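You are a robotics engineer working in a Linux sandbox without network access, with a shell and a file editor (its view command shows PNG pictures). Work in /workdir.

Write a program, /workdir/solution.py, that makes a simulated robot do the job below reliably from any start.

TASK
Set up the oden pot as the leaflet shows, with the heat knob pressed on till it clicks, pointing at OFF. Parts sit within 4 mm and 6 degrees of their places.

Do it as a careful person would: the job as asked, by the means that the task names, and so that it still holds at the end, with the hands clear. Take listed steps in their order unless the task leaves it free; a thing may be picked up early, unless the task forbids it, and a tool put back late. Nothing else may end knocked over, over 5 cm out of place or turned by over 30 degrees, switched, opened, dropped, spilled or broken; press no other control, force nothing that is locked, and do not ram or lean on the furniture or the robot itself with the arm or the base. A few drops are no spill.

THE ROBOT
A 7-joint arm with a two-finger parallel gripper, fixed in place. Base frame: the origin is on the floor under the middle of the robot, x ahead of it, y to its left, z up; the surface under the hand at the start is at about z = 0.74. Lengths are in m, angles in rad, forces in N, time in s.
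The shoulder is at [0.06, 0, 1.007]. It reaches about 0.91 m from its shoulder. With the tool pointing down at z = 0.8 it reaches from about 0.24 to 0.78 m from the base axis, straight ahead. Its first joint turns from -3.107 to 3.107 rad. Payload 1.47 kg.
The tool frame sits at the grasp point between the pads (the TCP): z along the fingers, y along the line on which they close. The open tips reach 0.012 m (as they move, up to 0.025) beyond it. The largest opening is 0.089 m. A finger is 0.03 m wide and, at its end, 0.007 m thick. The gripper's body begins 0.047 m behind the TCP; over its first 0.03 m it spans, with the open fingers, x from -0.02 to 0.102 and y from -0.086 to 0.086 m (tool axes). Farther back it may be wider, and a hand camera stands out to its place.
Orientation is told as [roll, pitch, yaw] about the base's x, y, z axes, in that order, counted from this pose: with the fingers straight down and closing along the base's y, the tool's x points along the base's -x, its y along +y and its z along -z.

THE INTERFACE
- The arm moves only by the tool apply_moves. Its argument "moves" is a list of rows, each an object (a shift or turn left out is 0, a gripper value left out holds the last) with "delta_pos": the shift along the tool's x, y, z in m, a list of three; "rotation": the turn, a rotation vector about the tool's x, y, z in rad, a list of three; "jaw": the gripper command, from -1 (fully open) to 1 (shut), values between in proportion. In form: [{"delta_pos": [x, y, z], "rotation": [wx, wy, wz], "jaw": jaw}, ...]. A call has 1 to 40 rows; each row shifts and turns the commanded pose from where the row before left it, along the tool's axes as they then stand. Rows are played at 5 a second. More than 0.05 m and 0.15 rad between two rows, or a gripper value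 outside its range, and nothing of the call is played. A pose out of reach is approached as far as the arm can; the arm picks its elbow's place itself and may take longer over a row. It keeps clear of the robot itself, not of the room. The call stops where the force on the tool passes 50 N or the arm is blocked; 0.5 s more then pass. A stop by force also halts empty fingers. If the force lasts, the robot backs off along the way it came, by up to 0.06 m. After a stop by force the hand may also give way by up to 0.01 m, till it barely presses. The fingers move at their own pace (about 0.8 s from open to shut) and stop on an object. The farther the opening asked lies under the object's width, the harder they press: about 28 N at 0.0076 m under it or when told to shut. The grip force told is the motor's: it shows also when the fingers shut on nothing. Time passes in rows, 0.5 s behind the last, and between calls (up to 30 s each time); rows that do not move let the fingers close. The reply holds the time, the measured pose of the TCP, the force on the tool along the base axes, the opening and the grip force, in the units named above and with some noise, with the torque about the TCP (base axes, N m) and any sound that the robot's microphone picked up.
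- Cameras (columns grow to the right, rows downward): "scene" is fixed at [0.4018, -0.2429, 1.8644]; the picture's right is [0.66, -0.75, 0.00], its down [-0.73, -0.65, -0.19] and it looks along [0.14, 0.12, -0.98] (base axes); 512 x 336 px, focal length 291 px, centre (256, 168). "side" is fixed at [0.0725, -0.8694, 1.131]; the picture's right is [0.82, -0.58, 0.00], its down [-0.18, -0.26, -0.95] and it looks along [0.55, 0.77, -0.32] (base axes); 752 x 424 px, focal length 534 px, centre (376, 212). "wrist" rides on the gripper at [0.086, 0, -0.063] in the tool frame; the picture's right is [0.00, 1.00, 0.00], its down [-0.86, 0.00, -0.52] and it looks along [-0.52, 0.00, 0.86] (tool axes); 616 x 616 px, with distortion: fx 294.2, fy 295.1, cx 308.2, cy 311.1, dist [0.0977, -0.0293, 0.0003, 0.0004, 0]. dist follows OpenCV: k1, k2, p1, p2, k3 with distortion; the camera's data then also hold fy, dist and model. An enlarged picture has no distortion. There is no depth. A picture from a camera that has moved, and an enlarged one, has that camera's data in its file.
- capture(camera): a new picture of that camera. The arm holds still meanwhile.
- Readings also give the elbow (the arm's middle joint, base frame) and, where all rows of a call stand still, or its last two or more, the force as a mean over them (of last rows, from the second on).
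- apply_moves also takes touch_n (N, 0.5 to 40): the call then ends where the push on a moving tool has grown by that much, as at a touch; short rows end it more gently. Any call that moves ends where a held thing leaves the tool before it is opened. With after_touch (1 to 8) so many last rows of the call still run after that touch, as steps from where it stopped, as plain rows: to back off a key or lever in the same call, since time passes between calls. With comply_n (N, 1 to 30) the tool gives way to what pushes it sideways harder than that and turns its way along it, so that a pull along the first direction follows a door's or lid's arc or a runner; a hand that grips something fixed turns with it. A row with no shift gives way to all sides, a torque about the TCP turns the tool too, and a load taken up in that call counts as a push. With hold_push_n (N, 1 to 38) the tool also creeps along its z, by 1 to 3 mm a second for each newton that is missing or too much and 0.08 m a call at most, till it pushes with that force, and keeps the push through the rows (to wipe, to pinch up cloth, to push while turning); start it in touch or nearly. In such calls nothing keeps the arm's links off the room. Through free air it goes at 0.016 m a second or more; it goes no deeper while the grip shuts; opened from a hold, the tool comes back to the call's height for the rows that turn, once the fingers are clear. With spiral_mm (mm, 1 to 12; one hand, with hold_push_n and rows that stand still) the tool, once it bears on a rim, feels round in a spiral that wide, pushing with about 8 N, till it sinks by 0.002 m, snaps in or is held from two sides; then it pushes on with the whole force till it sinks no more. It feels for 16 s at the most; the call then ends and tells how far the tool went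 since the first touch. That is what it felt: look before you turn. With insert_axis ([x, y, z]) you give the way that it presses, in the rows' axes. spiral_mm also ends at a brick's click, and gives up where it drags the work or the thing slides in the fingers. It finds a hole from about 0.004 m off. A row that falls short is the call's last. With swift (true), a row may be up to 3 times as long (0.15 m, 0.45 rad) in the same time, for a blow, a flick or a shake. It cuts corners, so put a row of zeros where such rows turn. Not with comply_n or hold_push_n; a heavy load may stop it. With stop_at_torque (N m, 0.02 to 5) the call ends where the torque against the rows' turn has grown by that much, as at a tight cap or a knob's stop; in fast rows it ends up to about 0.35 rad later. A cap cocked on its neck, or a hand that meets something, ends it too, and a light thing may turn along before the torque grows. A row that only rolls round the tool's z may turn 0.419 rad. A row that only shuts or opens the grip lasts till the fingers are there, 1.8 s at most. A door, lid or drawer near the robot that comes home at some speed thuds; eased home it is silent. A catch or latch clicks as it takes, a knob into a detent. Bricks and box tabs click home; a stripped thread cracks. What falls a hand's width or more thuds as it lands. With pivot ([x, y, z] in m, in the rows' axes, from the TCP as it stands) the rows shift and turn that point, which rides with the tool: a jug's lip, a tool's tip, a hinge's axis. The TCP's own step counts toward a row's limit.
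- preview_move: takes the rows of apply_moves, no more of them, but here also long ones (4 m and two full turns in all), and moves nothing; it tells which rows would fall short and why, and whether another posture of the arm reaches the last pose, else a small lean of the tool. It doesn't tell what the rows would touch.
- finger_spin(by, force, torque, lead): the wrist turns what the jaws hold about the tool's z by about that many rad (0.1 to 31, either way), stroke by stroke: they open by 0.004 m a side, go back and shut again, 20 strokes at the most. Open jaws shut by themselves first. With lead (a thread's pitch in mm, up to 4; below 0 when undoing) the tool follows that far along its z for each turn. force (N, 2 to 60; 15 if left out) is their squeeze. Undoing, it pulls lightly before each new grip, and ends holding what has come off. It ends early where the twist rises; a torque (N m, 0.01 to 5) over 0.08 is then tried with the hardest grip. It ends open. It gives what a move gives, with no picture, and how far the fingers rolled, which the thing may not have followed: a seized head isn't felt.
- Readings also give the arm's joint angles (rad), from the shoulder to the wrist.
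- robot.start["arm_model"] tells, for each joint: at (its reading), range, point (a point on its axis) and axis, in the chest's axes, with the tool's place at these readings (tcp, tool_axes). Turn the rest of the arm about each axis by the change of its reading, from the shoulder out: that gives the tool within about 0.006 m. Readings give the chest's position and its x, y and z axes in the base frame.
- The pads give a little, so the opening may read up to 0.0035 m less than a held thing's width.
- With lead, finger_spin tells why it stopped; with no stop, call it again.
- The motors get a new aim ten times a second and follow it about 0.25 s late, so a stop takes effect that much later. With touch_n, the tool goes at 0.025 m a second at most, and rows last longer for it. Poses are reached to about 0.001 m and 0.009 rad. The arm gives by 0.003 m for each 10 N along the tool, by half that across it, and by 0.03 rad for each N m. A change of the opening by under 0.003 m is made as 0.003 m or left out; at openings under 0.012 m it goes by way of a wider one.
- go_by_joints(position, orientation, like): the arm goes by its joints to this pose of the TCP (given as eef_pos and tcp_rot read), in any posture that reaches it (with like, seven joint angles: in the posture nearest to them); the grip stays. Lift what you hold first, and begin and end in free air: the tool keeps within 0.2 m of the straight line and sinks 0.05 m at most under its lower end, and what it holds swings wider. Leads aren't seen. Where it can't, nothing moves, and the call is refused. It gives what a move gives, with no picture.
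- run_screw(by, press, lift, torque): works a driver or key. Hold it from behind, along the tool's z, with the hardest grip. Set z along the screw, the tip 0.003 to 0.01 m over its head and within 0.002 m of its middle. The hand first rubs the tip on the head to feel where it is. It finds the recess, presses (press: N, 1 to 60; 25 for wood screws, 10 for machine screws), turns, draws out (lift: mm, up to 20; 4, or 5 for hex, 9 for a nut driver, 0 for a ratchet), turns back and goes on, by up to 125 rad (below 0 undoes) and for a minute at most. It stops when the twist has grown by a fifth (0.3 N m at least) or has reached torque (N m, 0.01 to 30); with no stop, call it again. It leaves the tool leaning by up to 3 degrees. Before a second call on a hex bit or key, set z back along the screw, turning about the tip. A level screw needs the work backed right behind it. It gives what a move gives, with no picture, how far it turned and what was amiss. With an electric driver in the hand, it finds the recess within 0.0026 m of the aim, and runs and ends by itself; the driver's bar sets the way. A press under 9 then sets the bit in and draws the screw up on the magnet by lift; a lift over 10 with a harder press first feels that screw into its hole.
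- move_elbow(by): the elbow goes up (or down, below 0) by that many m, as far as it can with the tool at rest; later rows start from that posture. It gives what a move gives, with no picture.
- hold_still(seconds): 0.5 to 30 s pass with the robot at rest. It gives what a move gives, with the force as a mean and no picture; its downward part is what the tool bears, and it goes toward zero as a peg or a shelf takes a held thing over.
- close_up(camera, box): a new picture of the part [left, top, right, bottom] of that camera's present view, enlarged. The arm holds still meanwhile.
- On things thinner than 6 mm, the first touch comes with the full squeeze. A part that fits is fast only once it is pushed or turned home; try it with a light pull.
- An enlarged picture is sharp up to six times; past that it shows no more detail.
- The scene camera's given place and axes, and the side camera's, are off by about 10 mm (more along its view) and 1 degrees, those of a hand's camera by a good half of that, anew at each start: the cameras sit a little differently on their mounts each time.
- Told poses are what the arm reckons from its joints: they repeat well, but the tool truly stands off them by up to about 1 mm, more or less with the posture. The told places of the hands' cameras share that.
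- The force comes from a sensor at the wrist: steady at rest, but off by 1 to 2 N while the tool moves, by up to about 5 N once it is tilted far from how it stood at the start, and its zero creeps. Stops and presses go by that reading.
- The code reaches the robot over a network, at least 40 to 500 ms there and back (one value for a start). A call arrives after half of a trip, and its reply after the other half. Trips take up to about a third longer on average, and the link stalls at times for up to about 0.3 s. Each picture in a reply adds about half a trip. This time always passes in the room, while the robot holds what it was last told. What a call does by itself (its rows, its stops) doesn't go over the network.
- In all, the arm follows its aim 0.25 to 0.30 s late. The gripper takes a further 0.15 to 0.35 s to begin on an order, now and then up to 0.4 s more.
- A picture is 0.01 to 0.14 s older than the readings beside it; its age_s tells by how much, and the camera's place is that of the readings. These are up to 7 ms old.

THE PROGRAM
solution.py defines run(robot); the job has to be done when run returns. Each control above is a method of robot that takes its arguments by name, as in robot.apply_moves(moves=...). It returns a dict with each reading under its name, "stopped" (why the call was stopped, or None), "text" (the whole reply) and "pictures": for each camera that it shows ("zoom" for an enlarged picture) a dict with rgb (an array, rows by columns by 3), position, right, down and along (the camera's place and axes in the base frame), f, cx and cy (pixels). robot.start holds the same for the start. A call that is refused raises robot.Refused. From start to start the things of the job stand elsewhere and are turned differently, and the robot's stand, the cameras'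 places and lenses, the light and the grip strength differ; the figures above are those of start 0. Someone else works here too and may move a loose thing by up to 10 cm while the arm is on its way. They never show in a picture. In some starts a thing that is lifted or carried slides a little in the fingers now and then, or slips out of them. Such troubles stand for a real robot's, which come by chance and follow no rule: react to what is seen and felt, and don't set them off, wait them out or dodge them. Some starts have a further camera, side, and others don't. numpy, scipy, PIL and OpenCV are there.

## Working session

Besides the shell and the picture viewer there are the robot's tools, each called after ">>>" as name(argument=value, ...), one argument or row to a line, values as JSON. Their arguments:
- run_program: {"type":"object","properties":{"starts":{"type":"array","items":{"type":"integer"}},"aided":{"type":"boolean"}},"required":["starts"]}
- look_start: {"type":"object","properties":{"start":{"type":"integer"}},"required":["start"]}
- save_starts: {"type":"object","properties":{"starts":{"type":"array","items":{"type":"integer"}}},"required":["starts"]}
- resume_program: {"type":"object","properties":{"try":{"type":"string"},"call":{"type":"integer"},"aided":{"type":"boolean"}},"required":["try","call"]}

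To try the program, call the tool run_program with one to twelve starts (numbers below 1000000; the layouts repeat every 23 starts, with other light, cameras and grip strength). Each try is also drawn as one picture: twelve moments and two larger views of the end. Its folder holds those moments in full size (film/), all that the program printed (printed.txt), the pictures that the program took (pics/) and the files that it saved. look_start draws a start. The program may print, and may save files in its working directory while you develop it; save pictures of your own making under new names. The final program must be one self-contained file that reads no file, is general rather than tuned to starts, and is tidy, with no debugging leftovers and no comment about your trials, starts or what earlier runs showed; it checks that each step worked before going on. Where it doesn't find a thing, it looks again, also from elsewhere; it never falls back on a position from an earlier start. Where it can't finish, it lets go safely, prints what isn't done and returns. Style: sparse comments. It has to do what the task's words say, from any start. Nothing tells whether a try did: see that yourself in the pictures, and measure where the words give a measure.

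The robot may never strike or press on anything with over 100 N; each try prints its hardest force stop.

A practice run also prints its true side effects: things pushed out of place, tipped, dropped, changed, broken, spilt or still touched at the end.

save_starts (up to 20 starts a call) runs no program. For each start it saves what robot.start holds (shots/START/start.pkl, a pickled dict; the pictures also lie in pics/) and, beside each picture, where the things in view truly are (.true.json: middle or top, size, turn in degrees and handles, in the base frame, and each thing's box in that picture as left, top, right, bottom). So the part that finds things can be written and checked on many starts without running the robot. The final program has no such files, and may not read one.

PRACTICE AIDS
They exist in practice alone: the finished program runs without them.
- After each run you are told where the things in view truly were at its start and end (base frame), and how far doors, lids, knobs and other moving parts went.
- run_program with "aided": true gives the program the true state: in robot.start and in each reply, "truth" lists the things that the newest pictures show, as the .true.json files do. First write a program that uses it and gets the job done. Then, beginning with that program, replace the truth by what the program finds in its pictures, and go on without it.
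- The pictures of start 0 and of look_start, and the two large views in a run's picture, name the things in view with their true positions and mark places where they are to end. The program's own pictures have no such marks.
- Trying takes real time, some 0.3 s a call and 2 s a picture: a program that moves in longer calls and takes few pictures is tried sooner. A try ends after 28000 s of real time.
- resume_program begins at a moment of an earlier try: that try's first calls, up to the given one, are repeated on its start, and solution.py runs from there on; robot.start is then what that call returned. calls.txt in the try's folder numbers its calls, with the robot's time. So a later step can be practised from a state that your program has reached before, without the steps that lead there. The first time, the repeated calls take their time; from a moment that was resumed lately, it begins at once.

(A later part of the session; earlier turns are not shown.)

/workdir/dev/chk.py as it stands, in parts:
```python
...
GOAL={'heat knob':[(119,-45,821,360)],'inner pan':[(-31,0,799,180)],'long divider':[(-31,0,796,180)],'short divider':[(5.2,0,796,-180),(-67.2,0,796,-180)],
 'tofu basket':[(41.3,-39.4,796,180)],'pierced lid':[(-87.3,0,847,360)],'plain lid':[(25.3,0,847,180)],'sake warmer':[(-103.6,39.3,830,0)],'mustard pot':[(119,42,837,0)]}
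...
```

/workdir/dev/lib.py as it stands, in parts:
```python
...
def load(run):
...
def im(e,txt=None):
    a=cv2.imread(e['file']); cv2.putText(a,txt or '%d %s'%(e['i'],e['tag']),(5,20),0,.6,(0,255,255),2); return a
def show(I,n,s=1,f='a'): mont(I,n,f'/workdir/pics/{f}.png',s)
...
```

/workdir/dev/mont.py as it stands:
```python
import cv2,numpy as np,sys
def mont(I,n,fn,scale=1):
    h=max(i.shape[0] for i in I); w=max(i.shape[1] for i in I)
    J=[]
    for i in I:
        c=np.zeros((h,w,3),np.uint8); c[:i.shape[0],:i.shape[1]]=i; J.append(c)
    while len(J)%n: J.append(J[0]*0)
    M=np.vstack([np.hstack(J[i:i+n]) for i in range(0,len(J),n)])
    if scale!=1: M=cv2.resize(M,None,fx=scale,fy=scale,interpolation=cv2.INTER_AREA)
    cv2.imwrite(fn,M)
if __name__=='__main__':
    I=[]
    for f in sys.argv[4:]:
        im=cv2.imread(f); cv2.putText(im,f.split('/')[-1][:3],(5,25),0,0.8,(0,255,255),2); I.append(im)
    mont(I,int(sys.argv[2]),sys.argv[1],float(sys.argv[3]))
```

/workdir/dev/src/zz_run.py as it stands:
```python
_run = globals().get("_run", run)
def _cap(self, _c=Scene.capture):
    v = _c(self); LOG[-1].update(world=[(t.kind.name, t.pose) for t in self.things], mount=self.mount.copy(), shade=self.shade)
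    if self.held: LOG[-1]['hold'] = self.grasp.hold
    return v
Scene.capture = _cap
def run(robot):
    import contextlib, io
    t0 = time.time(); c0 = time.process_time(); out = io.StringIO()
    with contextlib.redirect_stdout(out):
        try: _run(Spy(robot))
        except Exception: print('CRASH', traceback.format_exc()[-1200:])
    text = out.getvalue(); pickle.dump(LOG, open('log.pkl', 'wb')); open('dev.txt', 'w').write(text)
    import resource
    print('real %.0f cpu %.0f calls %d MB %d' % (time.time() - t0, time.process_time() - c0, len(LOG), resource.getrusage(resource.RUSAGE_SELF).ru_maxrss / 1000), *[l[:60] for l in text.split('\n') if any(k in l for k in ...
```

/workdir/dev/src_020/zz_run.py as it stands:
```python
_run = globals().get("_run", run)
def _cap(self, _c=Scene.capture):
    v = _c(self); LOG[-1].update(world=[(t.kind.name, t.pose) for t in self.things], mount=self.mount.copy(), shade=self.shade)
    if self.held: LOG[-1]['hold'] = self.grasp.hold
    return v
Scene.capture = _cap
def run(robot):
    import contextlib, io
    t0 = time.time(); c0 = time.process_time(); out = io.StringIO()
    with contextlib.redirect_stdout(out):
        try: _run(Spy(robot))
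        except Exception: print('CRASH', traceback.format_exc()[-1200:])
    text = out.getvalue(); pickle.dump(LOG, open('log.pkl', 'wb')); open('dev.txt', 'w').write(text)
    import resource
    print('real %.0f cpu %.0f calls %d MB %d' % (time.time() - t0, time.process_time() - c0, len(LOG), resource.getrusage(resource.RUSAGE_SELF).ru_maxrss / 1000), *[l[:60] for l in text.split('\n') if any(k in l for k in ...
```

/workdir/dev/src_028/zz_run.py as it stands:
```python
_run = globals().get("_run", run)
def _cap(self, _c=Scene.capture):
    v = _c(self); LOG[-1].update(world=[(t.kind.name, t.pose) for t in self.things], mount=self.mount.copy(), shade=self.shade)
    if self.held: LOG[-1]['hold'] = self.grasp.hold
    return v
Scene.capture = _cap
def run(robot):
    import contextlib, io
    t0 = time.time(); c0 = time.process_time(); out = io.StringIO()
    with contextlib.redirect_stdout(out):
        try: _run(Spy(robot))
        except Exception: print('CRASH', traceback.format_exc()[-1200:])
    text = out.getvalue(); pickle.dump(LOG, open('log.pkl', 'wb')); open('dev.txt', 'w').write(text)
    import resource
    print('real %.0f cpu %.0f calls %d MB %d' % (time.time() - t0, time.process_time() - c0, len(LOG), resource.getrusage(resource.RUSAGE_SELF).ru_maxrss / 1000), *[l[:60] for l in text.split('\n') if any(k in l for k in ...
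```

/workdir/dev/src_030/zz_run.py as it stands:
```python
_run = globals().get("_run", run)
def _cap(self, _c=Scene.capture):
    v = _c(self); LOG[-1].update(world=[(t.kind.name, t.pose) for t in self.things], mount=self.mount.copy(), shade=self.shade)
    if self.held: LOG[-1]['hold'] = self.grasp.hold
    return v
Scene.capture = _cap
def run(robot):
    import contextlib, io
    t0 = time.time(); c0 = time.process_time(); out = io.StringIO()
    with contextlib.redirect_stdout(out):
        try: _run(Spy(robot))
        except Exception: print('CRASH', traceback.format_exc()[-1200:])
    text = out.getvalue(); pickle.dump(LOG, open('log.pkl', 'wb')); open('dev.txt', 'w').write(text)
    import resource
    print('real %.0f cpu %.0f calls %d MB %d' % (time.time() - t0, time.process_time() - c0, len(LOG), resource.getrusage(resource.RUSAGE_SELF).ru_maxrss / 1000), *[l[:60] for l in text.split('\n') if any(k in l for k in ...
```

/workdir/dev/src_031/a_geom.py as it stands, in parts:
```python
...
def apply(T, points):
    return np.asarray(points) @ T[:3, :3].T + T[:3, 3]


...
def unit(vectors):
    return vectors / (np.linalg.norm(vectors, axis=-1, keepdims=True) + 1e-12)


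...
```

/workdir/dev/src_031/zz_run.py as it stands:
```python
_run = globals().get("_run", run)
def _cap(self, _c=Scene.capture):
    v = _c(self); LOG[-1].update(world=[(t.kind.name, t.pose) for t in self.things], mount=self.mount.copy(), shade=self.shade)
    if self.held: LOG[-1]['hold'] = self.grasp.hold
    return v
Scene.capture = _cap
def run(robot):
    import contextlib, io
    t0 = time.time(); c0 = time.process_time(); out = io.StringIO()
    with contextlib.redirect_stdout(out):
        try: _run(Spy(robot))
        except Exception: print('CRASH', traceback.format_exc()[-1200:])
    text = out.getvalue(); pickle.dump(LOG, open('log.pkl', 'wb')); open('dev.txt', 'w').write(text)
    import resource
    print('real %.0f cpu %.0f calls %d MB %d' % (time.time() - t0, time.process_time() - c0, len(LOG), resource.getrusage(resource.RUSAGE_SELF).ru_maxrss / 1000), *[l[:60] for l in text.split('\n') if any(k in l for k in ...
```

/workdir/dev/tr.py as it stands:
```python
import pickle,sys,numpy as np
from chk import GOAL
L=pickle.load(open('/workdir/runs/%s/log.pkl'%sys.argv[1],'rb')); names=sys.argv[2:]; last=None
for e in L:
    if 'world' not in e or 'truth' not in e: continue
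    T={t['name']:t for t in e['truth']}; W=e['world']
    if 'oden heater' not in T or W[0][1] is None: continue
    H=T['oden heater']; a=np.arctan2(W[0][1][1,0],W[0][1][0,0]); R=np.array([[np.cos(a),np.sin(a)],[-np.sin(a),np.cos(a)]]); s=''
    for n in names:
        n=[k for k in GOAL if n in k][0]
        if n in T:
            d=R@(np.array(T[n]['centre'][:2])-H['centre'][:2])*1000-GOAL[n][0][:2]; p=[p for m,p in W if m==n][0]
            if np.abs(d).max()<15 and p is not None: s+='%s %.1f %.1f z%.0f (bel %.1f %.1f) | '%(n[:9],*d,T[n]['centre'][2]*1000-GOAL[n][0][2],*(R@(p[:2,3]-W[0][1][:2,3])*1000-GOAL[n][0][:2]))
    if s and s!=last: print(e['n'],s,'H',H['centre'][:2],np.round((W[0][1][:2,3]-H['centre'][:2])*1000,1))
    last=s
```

```bash
cd /workdir/dev; python chk.py 033 | cut -c1-170; grep -H -E 'lowered h [1-9][0-9]|lowered h [4-9]' /workdir/runs/033*/dev.txt | cut -c19-130
```

```text
033_start246 OK worst (3.1, 'sake warmer') (1.0, 'plain lid') snap maxF 23
     98/29 inner pan: confirm s0.00 q0.05 moved [ 0.2 -0.2 0. ] err [-32.4 40.6 0. ] y0.9 t0/0 <<<
     98/29 inner pan: TROUBLE it has been moved
      !! 247 apply_moves None stopped in row 5: it sank and bears again, or is held from two sides; the commanded pose is now the measured one
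     247/60 short divider: spiral [ 0.58 -1.59 0.25] it sank and bears again, or is h
     381/93 mustard pot: fetch [ 0. 0. nan 15. 46. 66. 0. 0. 0.] [ 0.81 -0.44 0.78 -0. -0.5 0. ] -> [ 0.65 -0.42 0.78 -0.09 -0.49 -0.18]
      !! 415 apply_moves None stopped in row 5: the held thing left the tool; the commanded pose is now the measured one
     415/98 mustard pot: TROUBLE it slipped out of the fingers
     426/101 mustard pot: find s0.06 q0.42 err [ 36.8 294.7 4.5] y-0.0 t0/90 <<<
     426/101 mustard pot: find fallen s1.12 q0.63 err [-4.9 -8.9 -1.3] y0.0 t102/90 <<<
     440/107 mustard pot: measure free s0.31 q0.32 moved [ 0.8 -0.1 -1.4] err [-4.5 -9.1 -0.7] y0.0 t98/90 <<<
     454/111 mustard pot: find s-0.00 q0.47 err [268.8 238.1 4.5] y-0.0 t0/90 <<<
     454/111 mustard pot: find fallen s0.82 q0.62 err [-1.1 0.1 0.1] y-0.0 t90/90
     467/114 mustard pot: find s-0.02 q0.41 err [253.9 375.1 4.5] y0.0 t0/90 <<<
     467/114 mustard pot: find fallen s1.16 q0.64 err [-0.6 0.2 -0.2] y0.0 t90/90
     482/120 mustard pot: measure free s2.11 q0.78 moved [ 0.6 -0. 0.1] err [-0. 0.1 -0.1] y0.0 t90/90
     487/122 mustard pot: fetch [ 0. 0. nan 15. 46. 66. 0. 0. 0.] [ 0.67 -0.6 0.77 -0.86 -0.13 -1.43] -> [ 0.66 -0.62 0.78 0.69 0.12 -1.39]
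      !! 522 apply_moves None stopped in row 5: the held thing left the tool; the commanded pose is now the measured one
     522/126 mustard pot: TROUBLE it slipped out of the fingers
     533/129 mustard pot: find fallen s2.34 q0.89 err [-0.3 0.6 0.5] y-0.0 t0/0
033_start249 OK worst (2.0, 'sake warmer') (1.0, 'tofu basket') snap maxF 35
     221/60 tofu basket: fetch [ 0. 0. 1.57 8. 56. 84. 0.3 0.5 0. ] [ 0.62 -0.07 0.77 0. 0. -0.53] -> [ 0.63 -0.06 0.77 0. 0. -0.73]
     277/71 pierced lid: fetch [ 0. 0. 1.57 17. 12. 35. 0. 0. 0. ] [ 0.46 -0.61 0.78 -0. -0. -0.13] -> [ 0.45 -0.54 0.78 0. 0. -0.64]
     383/94 sake warmer: true up [-1.32 -1.35] -0.0
033_start252 OK worst (1.8, 'plain lid') (1.0, 'tofu basket') snap maxF 25
     67/20 heat knob: spiral [-3.85 2.39 0.32] 
     232/62 tofu basket: fetch [ 0. 0. 0. 8. 56. 84. 0.3 0.5 0. ] [ 0.74 -0.75 0.77 0.02 -0.1 0.18] -> [ 0.66 -0.9 0.77 0.05 -0.09 0.51]
     377/94 mustard pot: fetch [ 0. 0. nan 15. 46. 66. 0. 0. 0.] [ 0.84 -0.63 0.78 -0. -0.6 0. ] -> [ 0.65 -0.72 0.78 0.19 -0.57 0.32]
      !! 387 apply_moves None stopped in row 5: the held thing left the tool; the commanded pose is now the measured one
     387/95 mustard pot: TROUBLE it slipped out of the fingers
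     398/98 mustard pot: find fallen s2.56 q0.83 err [-0.3 -0.3 0.5] y0.0 t0/0
     406/102 mustard pot: fetch [ 0. 0. nan 15. 46. 66. 0. 0. 0.] [ 0.84 -0.63 0.78 -0. -0.6 0. ] -> [ 0.65 -0.72 0.78 0.19 -0.57 0.32]
033_start254 OK worst (2.4, 'sake warmer') (1.0, 'heat knob') snap maxF 35
      !! 115 apply_moves None stopped in row 5: it sank and bears again, or is held from two sides; the commanded pose is now the measured one
     115/32 inner pan: spiral [-1.58 0.61 -0.55] it sank and bears again, or is h
     124/35 inner pan: true up [0.34 1.21] -0.6
     378/94 sake warmer: true up [-1.73 -0.23] -0.0
     400/100 mustard pot: fetch [ 0. 0. nan 15. 46. 66. 0. 0. 0.] [ 0.84 -0.73 0.78 0. -0.7 -0. ] -> [ 0.65 -0.72 0.78 0.21 -0.67 0.31]
      !! 445 apply_moves None stopped in row 5: it sank and bears again, or is held from two sides; the commanded pose is now the measured one
     445/106 mustard pot: spiral [-1.42 0.84 -0.07] it sank and bears again, or is h
033_start257 OK worst (1.6, 'sake warmer') (0.0, 'tofu basket') snap maxF 22
      !! 62 apply_moves None stopped in row 5: it sank and bears again, or is held from two sides; the commanded pose is now the measured one
     62/18 heat knob: spiral [-0.03 0.98 -0.18] it sank and bears again, or is h
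     116/31 inner pan: true up [-1.11 -1.29] -0.4
     238/64 tofu basket: fetch [ 0. 0. 1.57 40. 4. 14. 0. 0. 0. ] [ 0.85 -0.48 0.81 0.49 -0.75 0.58] -> [ 0.65 -0.61 0.81 0.52 -0.74 0.61]
     291/73 tofu basket: true up [1.51 0.28] -0.2
     391/98 sake warmer: true up [-1.14 -1.22] -0.0
033_start260 OK worst (2.4, 'pierced lid') (1.0, 'long divider') snap maxF 20
     34/14 heat knob: find s2.23 q0.79 err [-0.2 -1. -0.4] y-4.2 t0/0 <<<
     260/72 pierced lid: confirm s0.00 q0.01 moved [ 0.1 -0. -0. ] err [ 48.2 -31.9 -0. ] y1.5 t0/0 <<<
     260/72 pierced lid: TROUBLE it has been moved
     344/93 sake warmer: true up [-1.04 1.06] -0.0
     366/99 mustard pot: fetch [ 0. 0. nan 15. 46. 66. 0. 0. 0.] [ 0.86 -0.6 0.78 -0. -0.8 0. ] -> [ 0.65 -0.6 0.78 0.24 -0.76 0.3 ]
start246/dev.txt:231/60 short divider: lowered h 63.3 spot [-85.19   6.17  -0.58]
start246/dev.txt:246/60 short divider: lowered h 30.1 spot [106.07   1.9    0.22]
start249/dev.txt:138/37 long divider: lowered h 7.1 spot [-7.6  -1.98 -0.04]
start252/dev.txt:66/20 heat knob: lowered h 7.8 spot [ -3.1  -23.52   0.08]
start252/dev.txt:118/30 inner pan: lowered h 5.4 spot [ 6.46 11.5   0.12]
start252/dev.txt:155/39 long divider: lowered h 7.1 spot [68.42  6.34 -0.27]
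start252/dev.txt:275/68 tofu basket: lowered h 5.0 spot [-27.69   8.97   0.02]
start254/dev.txt:114/32 inner pan: lowered h 41.5 spot [  85.2  -114.02    0.8 ]
start254/dev.txt:444/106 mustard pot: lowered h 5.0 spot [-26.62  -4.97  -0.21]
start257/dev.txt:61/18 heat knob: lowered h 8.7 spot [4.53 0.23 0.03]
```

```bash
cd /workdir/dev; cat > t37.py <<'E'
import pickle,glob,sys,os,numpy as np
from chk import GOAL
np.set_printoptions(precision=1,suppress=True,linewidth=200)
E={}
for d in sorted(sum([glob.glob('/workdir/runs/%s*'%a) for a in sys.argv[1:]],[])):
    if not os.path.exists(d+'/log.pkl'): continue
    L=pickle.load(open(d+'/log.pkl','rb'))
    if 'truth' not in L[-1]: continue
    T=L[-1]['truth']; H=[t for t in T if t['name']=='oden heater']
    if not H: continue
    H=H[0]; W=L[-1]['world'][0][1]; a=np.arctan2(W[1,0],W[0,0]); R=np.array([[np.cos(a),np.sin(a)],[-np.sin(a),np.cos(a)]])
    for t in T:
        if t['name'] in GOAL:
            xy=R@(np.array(t['centre'][:2])-H['centre'][:2])*1000; g=min(GOAL[t['name']],key=lambda g:np.hypot(*(xy-g[:2]))); e=xy-g[:2]
            if np.hypot(*e)<8: E.setdefault(t['name'],[]).append(np.r_[e,R.T@e])
for k,v in E.items():
    v=np.array(v); r=np.hypot(v[:,0],v[:,1]); print('%-14s n%d heater-frame mean'%(k,len(v)),v[:,:2].mean(0),'sd',v[:,:2].std(0),'base mean',v[:,2:].mean(0),'top',np.sort(r)[-4:])
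E
python t37.py 028 029 03
```

```text
Traceback (most recent call last):
  File "/workdir/dev/t37.py", line 11, in <module>
    H=H[0]; W=L[-1]['world'][0][1]; a=np.arctan2(W[1,0],W[0,0]); R=np.array([[np.cos(a),np.sin(a)],[-np.sin(a),np.cos(a)]])
                                                 ~^^^^^
TypeError: 'NoneType' object is not subscriptable
```

```bash
cd /workdir/dev; sed -i "s/    if not H: continue/    if not H or L[-1]['world'][0][1] is None: continue/" t37.py; python t37.py 028 029 03; cat /workdir/start0/pics/000_scene.json | head -c 600; ls /workdir /workdir/pics | head -60
```

```text
inner pan      n33 heater-frame mean [-0.2 -0.4] sd [1.  1.3] base mean [0.6 0.2] top [2.3 2.6 3.  3.1]
heat knob      n33 heater-frame mean [-0.   0.1] sd [0.4 0.5] base mean [ 0.2 -0.2] top [1.1 1.1 1.2 1.2]
long divider   n32 heater-frame mean [-0.2 -0.4] sd [1.3 1.5] base mean [1.  0.3] top [2.9 2.9 3.1 3.4]
short divider  n64 heater-frame mean [-0.2 -0.5] sd [1.2 1.6] base mean [0.9 0.2] top [3.3 3.5 3.9 4. ]
tofu basket    n30 heater-frame mean [ 0.4 -0. ] sd [1.  2.2] base mean [1.2 0.2] top [3.2 3.8 4.7 7.6]
pierced lid    n29 heater-frame mean [ 0.1 -0.2] sd [1.2 1.3] base mean [ 1.1 -0. ] top [2.5 2.6 3.1 3.2]
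plain lid      n29 heater-frame mean [-0.4 -0.1] sd [1.  1.3] base mean [0.8 0.1] top [2.4 2.4 3.1 4.3]
sake warmer    n29 heater-frame mean [ 0.  -0.2] sd [1.1 1.5] base mean [ 1.2 -0.5] top [2.7 2.8 3.3 4.4]
mustard pot    n29 heater-frame mean [0.2 0.1] sd [0.8 0.8] base mean [ 0.6 -0.2] top [1.6 1.8 2.  2.1]
{"position": [0.4018, -0.2429, 1.8644], "right": [0.6636, -0.7481, 0.0], "down": [-0.7349, -0.6519, -0.1872], "along": [0.1401, 0.1242, -0.9823], "f": 290.8, "cx": 256.0, "cy": 168.0, "age_s": 0.133}/workdir:
dev
pics
runs
shots
solution.py
start0

/workdir/pics:
a.png
b.png
```

```bash
cd /workdir/dev; python t37.py 03; cat > t38.py <<'E'
from lib import *
np.set_printoptions(precision=2,suppress=True,linewidth=200)
# per-note error against truth, in the camera's level frame (ahead = the way the camera looks)
S={}
for d in sorted(glob.glob('/workdir/runs/03*')+glob.glob('/workdir/runs/029*')):
    if not os.path.exists(d+'/log.pkl'): continue
    L=pickle.load(open(d+'/log.pkl','rb')); cap=None; R={}
    for e in L:
        if e['call']=='capture': cap=e
        for what,name,pose,found in e.get('notes',[]):
            if found and found[2] is not None and found[1]>.5 and cap and 'truth' in cap and what.split()[0] in('pot','refit','check'):
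                c=[t for t in cap['truth'] if t['name']==name]
                if not c or name=='short divider': continue
                err=(found[2][:2,3]-c[0]['centre'][:2])*1000
                if np.abs(err).max()>6: continue
                al=np.array(cap['pic']['along']); rt=unit(np.array(cap['pic']['right'])[:2]); ah=np.array([-rt[1],rt[0]])*np.sign(al[:2]@[-rt[1],rt[0]])
                R.setdefault((name,'held' if 'hold' in cap else 'free'),[]).append([err@ah,err@rt,*err])
    for k,v in R.items(): S.setdefault(k,[]).append(np.mean(v,0))
for k,v in sorted(S.items()): print(k,len(v),'ahead,right,x,y',np.mean(v,0),'sd',np.std(v,0))
E
python t38.py
```

```text
inner pan      n21 heater-frame mean [-0.3 -0.4] sd [1.  1.1] base mean [0.5 0.7] top [2.3 2.3 2.6 3.1]
long divider   n21 heater-frame mean [-0.3 -0.5] sd [1.2 1.2] base mean [0.6 0.8] top [2.6 2.8 2.9 3.1]
short divider  n42 heater-frame mean [-0.4 -0.7] sd [1.2 1.3] base mean [0.6 0.8] top [3.1 3.3 3.3 4. ]
tofu basket    n19 heater-frame mean [ 0.3 -0.5] sd [1.  1.1] base mean [0.7 0.1] top [2.  2.1 2.7 3.2]
pierced lid    n19 heater-frame mean [ 0.2 -0.5] sd [1.  1.1] base mean [0.9 0.2] top [1.9 2.  2.5 3.1]
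plain lid      n19 heater-frame mean [-0.4 -0.3] sd [0.9 1.3] base mean [0.6 0.5] top [2.2 2.3 2.4 4.3]
sake warmer    n19 heater-frame mean [ 0.2 -0.4] sd [0.9 1.3] base mean [ 0.9 -0.4] top [2.2 2.5 2.8 3.3]
mustard pot    n19 heater-frame mean [0.1 0.2] sd [0.9 0.8] base mean [ 0.6 -0.1] top [1.6 1.8 2.  2.1]
heat knob      n21 heater-frame mean [-0.   0.2] sd [0.4 0.4] base mean [ 0.3 -0.2] top [0.9 1.  1.1 1.1]
('heat knob', 'free') 27 ahead,right,x,y [ 0.12  0.12  0.1  -0.16] sd [0.94 0.74 0.78 0.9 ]
('inner pan', 'free') 27 ahead,right,x,y [-0.11  0.1   0.24 -0.32] sd [0.86 0.64 0.77 0.73]
('inner pan', 'held') 27 ahead,right,x,y [ 0.09  0.12  0.   -0.17] sd [0.47 0.39 0.58 0.5 ]
('long divider', 'free') 26 ahead,right,x,y [ 0.2  -0.08  0.13 -0.06] sd [0.85 0.72 0.72 0.87]
('mustard pot', 'free') 24 ahead,right,x,y [ 0.05  0.11  0.05 -0.01] sd [0.64 0.68 0.7  0.62]
('oden heater', 'free') 27 ahead,right,x,y [-0.36 -0.11  0.52 -0.17] sd [0.92 0.8  0.86 0.83]
('oden heater', 'held') 27 ahead,right,x,y [-0.11  0.15  0.29 -0.11] sd [0.5  0.48 0.71 0.65]
('pierced lid', 'free') 24 ahead,right,x,y [ 0.02  0.2   0.09 -0.27] sd [0.82 0.83 0.95 0.66]
('pierced lid', 'held') 24 ahead,right,x,y [ 0.28  0.06 -0.16 -0.08] sd [0.89 0.53 0.95 0.66]
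('plain lid', 'free') 24 ahead,right,x,y [-0.01  0.11  0.05 -0.25] sd [0.7  0.72 0.8  0.57]
('sake warmer', 'free') 24 ahead,right,x,y [ 0.32 -0.05 -0.1   0.05] sd [0.7  0.96 0.92 0.81]
('tofu basket', 'free') 24 ahead,right,x,y [ 0.23  0.2  -0.06 -0.18] sd [0.84 0.98 0.93 0.93]
```

```bash
cd /workdir/dev; python chk.py 029 030 031 2>/dev/null | grep '^0' | cut -c1-150; python tr.py 031_start248 pan long| cut -c1-150 | awk 'NR%3==0' | head -20
```

```text
029_start230 FAIL(10) ['short divider d4 z0 y0 t0'] worst (4.0, 'short divider') (2.0, 'heat knob') snap maxF 22
029_start231 OK worst (2.5, 'long divider') (1.0, 'plain lid') snap maxF 26
029_start232 OK worst (2.8, 'tofu basket') (1.0, 'heat knob') snap maxF 31
029_start236 FAIL(10) ['tofu basket d8 z0 y0 t0', 'pierced lid d260 z-89 y115 t0', 'plain lid d319 z-89 y-26 t0', 'sake warmer d502 z-28 y0 t0', 'must
029_start237 OK worst (2.8, 'sake warmer') (1.0, 'long divider') snap maxF 26
029_start238 OK worst (2.4, 'short divider') (1.0, 'tofu basket') snap maxF 23
030_start236 OK worst (2.4, 'sake warmer') (0.0, 'tofu basket') snap maxF 31
030_start240 OK worst (2.4, 'pierced lid') (1.0, 'short divider') snap maxF 28
030_start241 FAIL(10) ['plain lid d4 z0 y0 t0'] worst (4.4, 'plain lid') (0.0, 'tofu basket') snap maxF 19
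030_start242 OK worst (1.6, 'pierced lid') (1.0, 'pierced lid') snap maxF 25
030_start243 OK worst (2.3, 'plain lid') (1.0, 'tofu basket') snap maxF 25
031_start245 OK worst (2.3, 'short divider') (1.0, 'pierced lid') snap maxF 16
031_start246 FAIL(10) ['inner pan d408 z-24 y-15 t0', 'long divider d413 z-18 y77 t4', 'short divider d325 z-18 y-13 t4', 'short divider d352 z-18 y-1
031_start247 OK worst (3.3, 'short divider') (0.0, 'tofu basket') snap maxF 24
031_start248 OK worst (2.1, 'mustard pot') (1.0, 'tofu basket') snap maxF 23
031_start249 FAIL(10) ['tofu basket d320 z-28 y-49 t0', 'pierced lid d417 z-89 y98 t0', 'plain lid d373 z-89 y-30 t0', 'sake warmer d168 z-28 y0 t0', 
151 inner pan 1.0 0.3 z0 (bel 0.6 0.4) |  H [0.521, -0.135] [-1.6 -1.5]
182 inner pan 1.0 0.3 z0 (bel 1.1 0.7) | long divi 2.0 0.3 z0 (bel 1.3 0.0) |  H [0.521, -0.135] [-1.4 -1.6]
484 inner pan -2.0 1.5 z0 (bel -2.0 2.3) | long divi -2.0 2.5 z0 (bel 1.3 0.0) |  H [0.521, -0.135] [-1.9 -0.4]
528 inner pan -1.0 -0.7 z0 (bel -0.5 -0.2) | long divi -0.0 -0.7 z0 (bel 1.3 0.0) |  H [0.521, -0.135] [-1.3 -1.5]
605 inner pan -1.0 -0.7 z0 (bel -0.4 0.6) | long divi -0.0 -0.7 z0 (bel 1.3 0.0) |  H [0.521, -0.135] [-1.5 -1.6]
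673 inner pan -1.0 -0.7 z0 (bel -0.7 -0.2) | long divi -0.0 -0.7 z0 (bel 1.3 0.0) |  H [0.521, -0.135] [-1.6 -1.7]
```

```bash
cd /workdir/dev; python tr.py 029_start230 pan long| cut -c1-150 | awk 'NR%2==0' | head -9;  grep -E 'pan: (error|check|true|lowered)' /workdir/runs/029_start230/dev.txt | cut -c1-120 | head -12; python tr.py 031_start247 pan long| cut -c1-150 | awk 'NR%2==0' | head -8; grep -E 'pan: (error|check|true|lowered)|spiral' /workdir/runs/031_start247/dev.txt | cut -c1-120 | head; cat > t39.py <<'E'
from lib import *
P=load('033_start260')
idx=[e['i'] for e in P if any(n[0].startswith('check') and n[1] in('inner pan','long divider','short divider','tofu basket') for n in e.get('notes',[]))]
print(idx)
I=[cv2.resize(im(P[i]),(600,600)) for i in (idx[0]-1,idx[0],idx[-1]-1,idx[-1])]
if os.path.exists('/workdir/pics/a.png'): os.remove('/workdir/pics/a.png')
show(I,2)
E
python t39.py
```

```text
149 inner pan -1.1 0.2 z0 (bel 1.6 2.7) |  H [0.483, -0.03] [ 1.1 -0.3]
166 inner pan 0.0 -1.9 z0 (bel -0.6 0.1) |  H [0.483, -0.03] [1.5 0.8]
187 inner pan 0.0 -1.9 z0 (bel -0.5 -0.7) | long divi 0.1 -2.9 z87 (bel -1.2 -0.9) |  H [0.483, -0.03] [1.5 0.9]
205 inner pan 0.0 -1.9 z0 (bel -0.3 -1.3) | long divi 0.0 -1.9 z0 (bel -0.5 -1.4) |  H [0.483, -0.03] [1.5 0.7]
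234 inner pan 0.0 -1.9 z0 (bel -0.6 -1.3) | long divi 0.1 -2.9 z0 (bel -0.5 -1.4) |  H [0.483, -0.03] [1.5 0.6]
262 inner pan 0.0 -1.9 z0 (bel -0.5 -1.4) | long divi 0.1 -2.9 z0 (bel -0.5 -1.4) |  H [0.483, -0.03] [1.5 0.8]
290 inner pan 0.0 -1.9 z0 (bel -0.5 -1.4) | long divi 0.1 -2.9 z0 (bel -0.5 -1.4) |  H [0.483, -0.03] [1.6 0.7]
319 inner pan 0.0 -1.9 z0 (bel -0.6 -1.4) | long divi 0.1 -2.9 z0 (bel -0.5 -1.4) |  H [0.483, -0.03] [1.7 0.9]
347 inner pan 0.0 -1.9 z0 (bel -0.9 -3.8) | long divi 0.1 -2.9 z0 (bel -0.5 -1.4) |  H [0.483, -0.03] [1.6 0.6]
81/26 inner pan: error [335.77  84.33 -24.  ] 21.2
100/28 inner pan: lowered h 56.6
127/28 inner pan: lowered h 56.1
143/28 inner pan: lowered h 9.4
151/31 inner pan: check free 0.86 s0.00 q0.87 moved [  2.2  -2.2 -10.9] err [1.1 0.5 0. ] y0.1 t0/0
151/31 inner pan: error [ 1.49 -0.39 -0.  ] -0.6
151/31 inner pan: true up [0.53 1.45] 0.6
168/35 inner pan: check free 0.85 s0.00 q0.86 moved [ 0.8  0.1 -0.8] err [0.3 0.5 0. ] y0.4 t0/0
168/35 inner pan: error [0.54 0.68 0.  ] -0.3
114 inner pan -1.6 -0.1 z0 (bel -0.2 0.0) |  H [0.539, 0.024] [ 1.1 -0.5]
133 inner pan -1.6 -0.3 z0 (bel -0.5 -0.5) | long divi -2.4 0.8 z87 (bel -0.6 -0.5) |  H [0.539, 0.024] [ 1.4 -0.7]
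148 inner pan -1.6 -0.3 z0 (bel -0.6 -0.4) | long divi -2.5 -0.1 z0 (bel -1.6 -0.6) |  H [0.539, 0.024] [ 1.  -0.3]
185 inner pan -0.8 -1.3 z0 (bel 0.0 -0.8) | long divi -0.9 -2.3 z0 (bel -1.6 -0.6) |  H [0.539, 0.024] [0.8 0.6]
292 inner pan -0.9 -2.2 z0 (bel 0.0 -0.6) | long divi -0.9 -2.2 z0 (bel -1.6 -0.6) |  H [0.539, 0.024] [0.6 0.9]
309 inner pan -0.9 -2.2 z0 (bel 0.0 -1.0) | long divi -0.9 -2.2 z0 (bel -1.6 -0.6) |  H [0.539, 0.024] [0.7 0.8]
361 inner pan -0.9 -2.5 z0 (bel -0.2 -2.5) | long divi -0.9 -2.5 z0 (bel -1.6 -0.6) |  H [0.539, 0.024] [ 1.  -0.1]
415 inner pan -0.9 -2.3 z0 (bel 0.7 -2.3) | long divi -0.9 -2.3 z0 (bel -1.6 -0.6) |  H [0.539, 0.024] [1.6 0.4]
90/28 inner pan: error [-103.07  348.35  -24.  ] 68.6
108/30 inner pan: lowered h 6.0
116/33 inner pan: check free 0.80 s0.00 q0.81 moved [ 0.6  0.2 -6.2] err [ 0.3 -0.7  0. ] y0.2 t0/0
116/33 inner pan: error [ 0.54  0.55 -0.  ] 0.2
171/44 short divider: spiral [-0.48  0.91  1.35] t: 299.1 eef_pos: [0.5422, -0.0169, 0.8237] tcp_rot: [0.012, -0.094, 1.
498/122 mustard pot: spiral [-0.68 -0.26 -0.23] t: 807.6 eef_pos: [0.4305, -0.0384, 0.8482] tcp_rot: [0.002, 0.0, -2.989
[35, 44, 53, 62, 69]
```

View /workdir/pics/a.png

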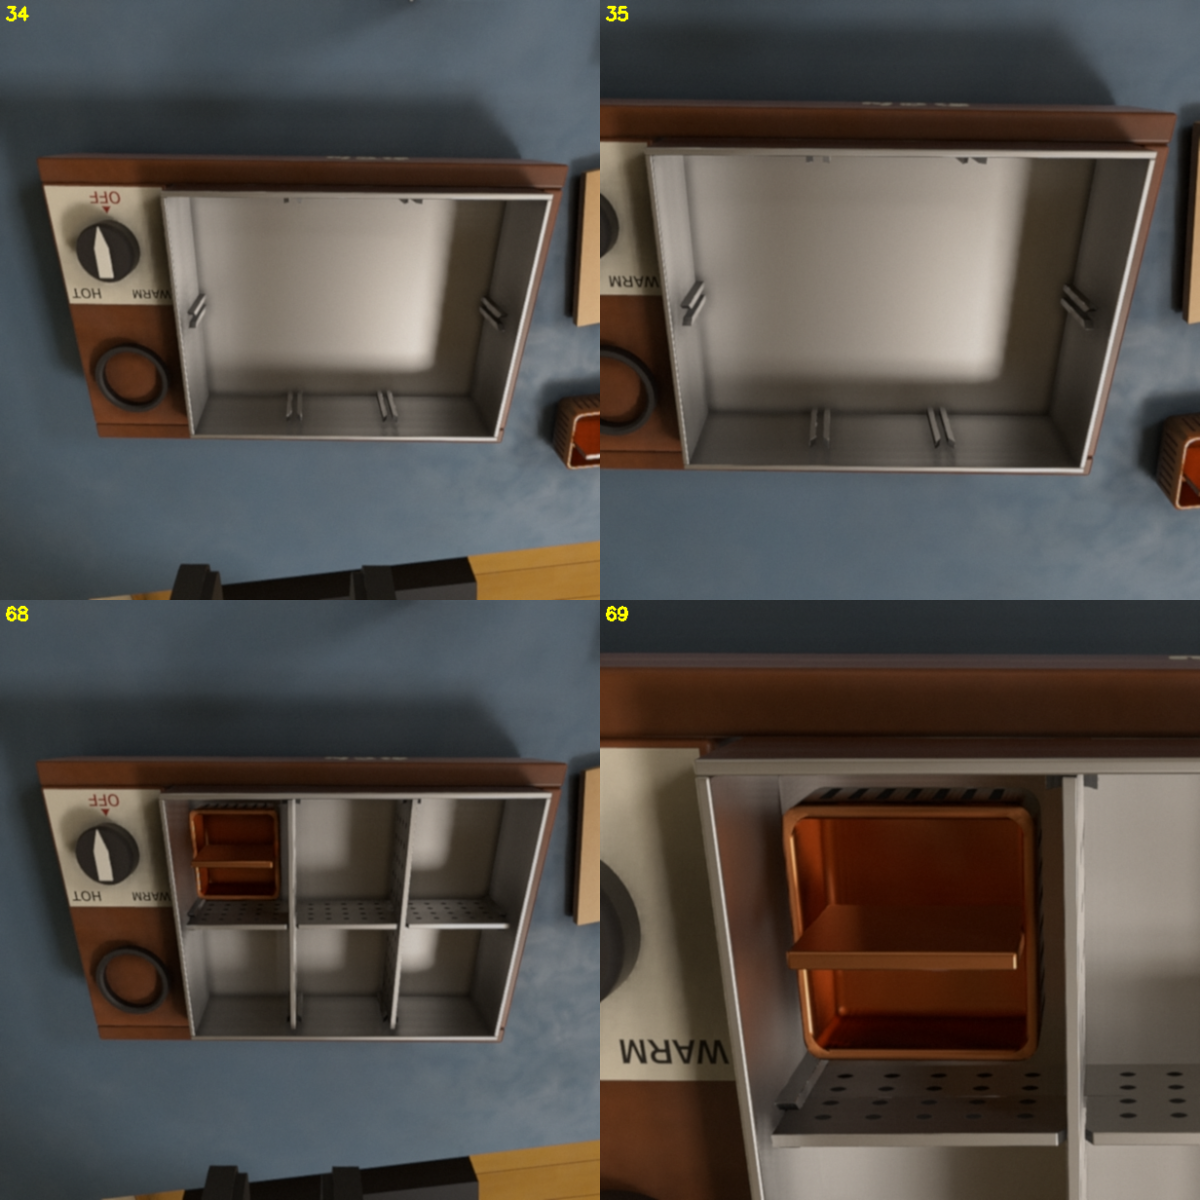

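```bash
cd /workdir/dev; cat > t40.py <<'E'
from lib import *
np.set_printoptions(precision=2,suppress=True,linewidth=200)
# differential error pan-heater at the pan's own check, for several ways of fitting
out={}
runs=[os.path.basename(d) for d in sorted(glob.glob('/workdir/runs/03*')+glob.glob('/workdir/runs/029*')) if os.path.exists(d+'/log.pkl')]
D=[]
for run in runs:
    P=load(run)
    for i,e in enumerate(P):
        nt=[n for n in e.get('notes',[]) if n[0].startswith('check') and n[1]=='inner pan']
        if nt and P[i-2]['call']=='capture':
            c=P[i-2]; T={t['name']:t for t in c['truth']}
            H=[n for n in P[i-1].get('notes',[]) if n[0]=='pot']
            if not H: continue
            h,p=H[0][3][2],nt[0][3][2]
            al=np.array(c['pic']['along']); rt=unit(np.array(c['pic']['right'])[:2]); ah=np.array([-rt[1],rt[0]])*np.sign(al[:2]@[-rt[1],rt[0]])
            true=np.array(T['inner pan']['centre'][:2])-T['oden heater']['centre'][:2]
            d=((p-h)[:2,3]-true)*1000; eye=np.array(c['pic']['position'])-apply(h,[0,0,.07])
            D.append((run,i,ah,rt,true)); out.setdefault('now',[]).append([d@ah,d@rt])
            print(run,i,'diff ahead,right',np.array([d@ah,d@rt]),'eye',np.array([eye[:2]@ah,eye[:2]@rt,eye[2]]))
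pickle.dump(D,open('D.pkl','wb'))
for k,v in out.items(): print(k,len(v),np.mean(v,0),np.std(v,0))
E
python t40.py
```

```text
029_start230 31 diff ahead,right [0.37 0.34] eye [-0.11  0.    0.36]
029_start230 35 diff ahead,right [1.22 0.58] eye [-0.11  0.    0.36]
029_start231 33 diff ahead,right [0.89 0.43] eye [-0.11 -0.    0.36]
029_start232 31 diff ahead,right [0.28 0.48] eye [-0.11  0.    0.36]
029_start236 33 diff ahead,right [-0.11 -0.37] eye [-0.11 -0.    0.36]
029_start237 33 diff ahead,right [1.1  0.55] eye [-0.11 -0.    0.36]
029_start238 33 diff ahead,right [ 0.58 -0.03] eye [-0.11  0.    0.36]
030_start236 33 diff ahead,right [ 0.01 -0.77] eye [-0.11 -0.    0.36]
030_start240 31 diff ahead,right [-0.03  0.83] eye [-0.11  0.    0.36]
030_start240 35 diff ahead,right [0.29 0.64] eye [-0.11  0.    0.36]
030_start241 35 diff ahead,right [-0.6  -0.15] eye [-0.11 -0.    0.36]
030_start242 31 diff ahead,right [ 0.65 -0.23] eye [-0.11  0.    0.36]
030_start243 31 diff ahead,right [0.96 0.37] eye [-0.11  0.    0.36]
031_start245 35 diff ahead,right [1.77 0.92] eye [-0.11  0.    0.36]
031_start247 33 diff ahead,right [0.24 1.01] eye [-0.11  0.    0.36]
031_start248 43 diff ahead,right [-0.08 -0.38] eye [-0.11  0.    0.36]
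031_start249 31 diff ahead,right [0.4  0.97] eye [-0.11  0.    0.36]
032_start246 39 diff ahead,right [0.76 0.59] eye [-0.11 -0.    0.36]
032_start246 43 diff ahead,right [0.93 0.03] eye [-0.11  0.    0.36]
032_start249 31 diff ahead,right [-0.04  0.74] eye [-0.11 -0.    0.36]
032_start249 35 diff ahead,right [0.67 0.42] eye [-0.11  0.    0.36]
032_start250 33 diff ahead,right [ 0.26 -0.08] eye [-0.11 -0.    0.36]
032_start251 63 diff ahead,right [0.11 0.44] eye [-0.11 -0.    0.36]
032_start252 33 diff ahead,right [0.77 0.81] eye [-0.11  0.    0.36]
032_start253 31 diff ahead,right [ 1.14 -0.96] eye [-0.11 -0.    0.36]
033_start246 36 diff ahead,right [0.28 0.63] eye [-0.11 -0.    0.36]
033_start249 31 diff ahead,right [0.89 0.51] eye [-0.11 -0.    0.36]
033_start252 33 diff ahead,right [ 0.5  -0.01] eye [-0.11  0.    0.36]
033_start254 35 diff ahead,right [-0.43 -0.22] eye [-0.11  0.    0.36]
033_start254 39 diff ahead,right [-0.52  0.23] eye [-0.11 -0.    0.36]
033_start257 31 diff ahead,right [ 0.86 -0.26] eye [-0.11 -0.    0.36]
033_start257 35 diff ahead,right [ 0.42 -0.51] eye [-0.11  0.    0.36]
033_start260 35 diff ahead,right [0.83 1.13] eye [-0.11  0.    0.36]
now 33 [0.47 0.26] [0.53 0.52]
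```

```bash
cd /workdir/dev; ls; wc -l src/*; cat build.sh; ls ../runs | tail -20
```

```text
D.pkl
base0.py
base1.py
build.sh
cal14.pkl
cal2_14.pkl
cal_005_start21.pkl
cal_006_start14.pkl
cals.pkl
chk.py
ed.py
er.py
er2.py
i0.pkl
i1.pkl
lib.py
m.py
m2.py
m3.py
m4.py
m_heater.py
m_parts.py
mont.py
n.sh
o0.txt
o1.txt
off.py
par.sh
plantest.py
rel.py
resume.txt
src
src_014
src_017
src_020
src_028
src_030
src_031
st.py
t1.py
t10.py
t11.py
t12.py
t13.py
t14.py
t15.py
t16.py
t17.py
t18.py
t19.py
t2.py
t20.py
t21.py
t22.py
t23.py
t24.py
t25.py
t26.py
t27.py
t28.py
t29.py
t3.py
t30.py
t31.py
t32.py
t33.py
t34.py
t35.py
t36.py
t37.py
t38.py
t39.py
t4.py
t40.py
t5.py
t6.py
t7.py
t8.py
t9.py
tr.py
tt.py
world0.pkl
world1.pkl
   215 src/a_geom.py
   151 src/b_kinds.py
   149 src/c_arm.py
   140 src/d_view.py
   182 src/e_plan.py
   239 src/f_find.py
   826 src/g_job.py
    38 src/x1.py
    36 src/x_drops.py
    26 src/x_resume.py
    38 src/y_truth.py
    46 src/z_aid.py
    15 src/zz_run.py
  2101 total
cd /workdir/dev/src && cat [a-g]_*.py z_aid.py $1 zz_run.py > /workdir/solution.py && python -c "import ast;ast.parse(open('/workdir/solution.py').read())" && python -m pyflakes /workdir/solution.py 2>/dev/null | head
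030_start241
030_start242
030_start243
031_start245
031_start246
031_start247
031_start248
031_start249
032_start246
032_start249
032_start250
032_start251
032_start252
032_start253
033_start246
033_start249
033_start252
033_start254
033_start257
033_start260
```

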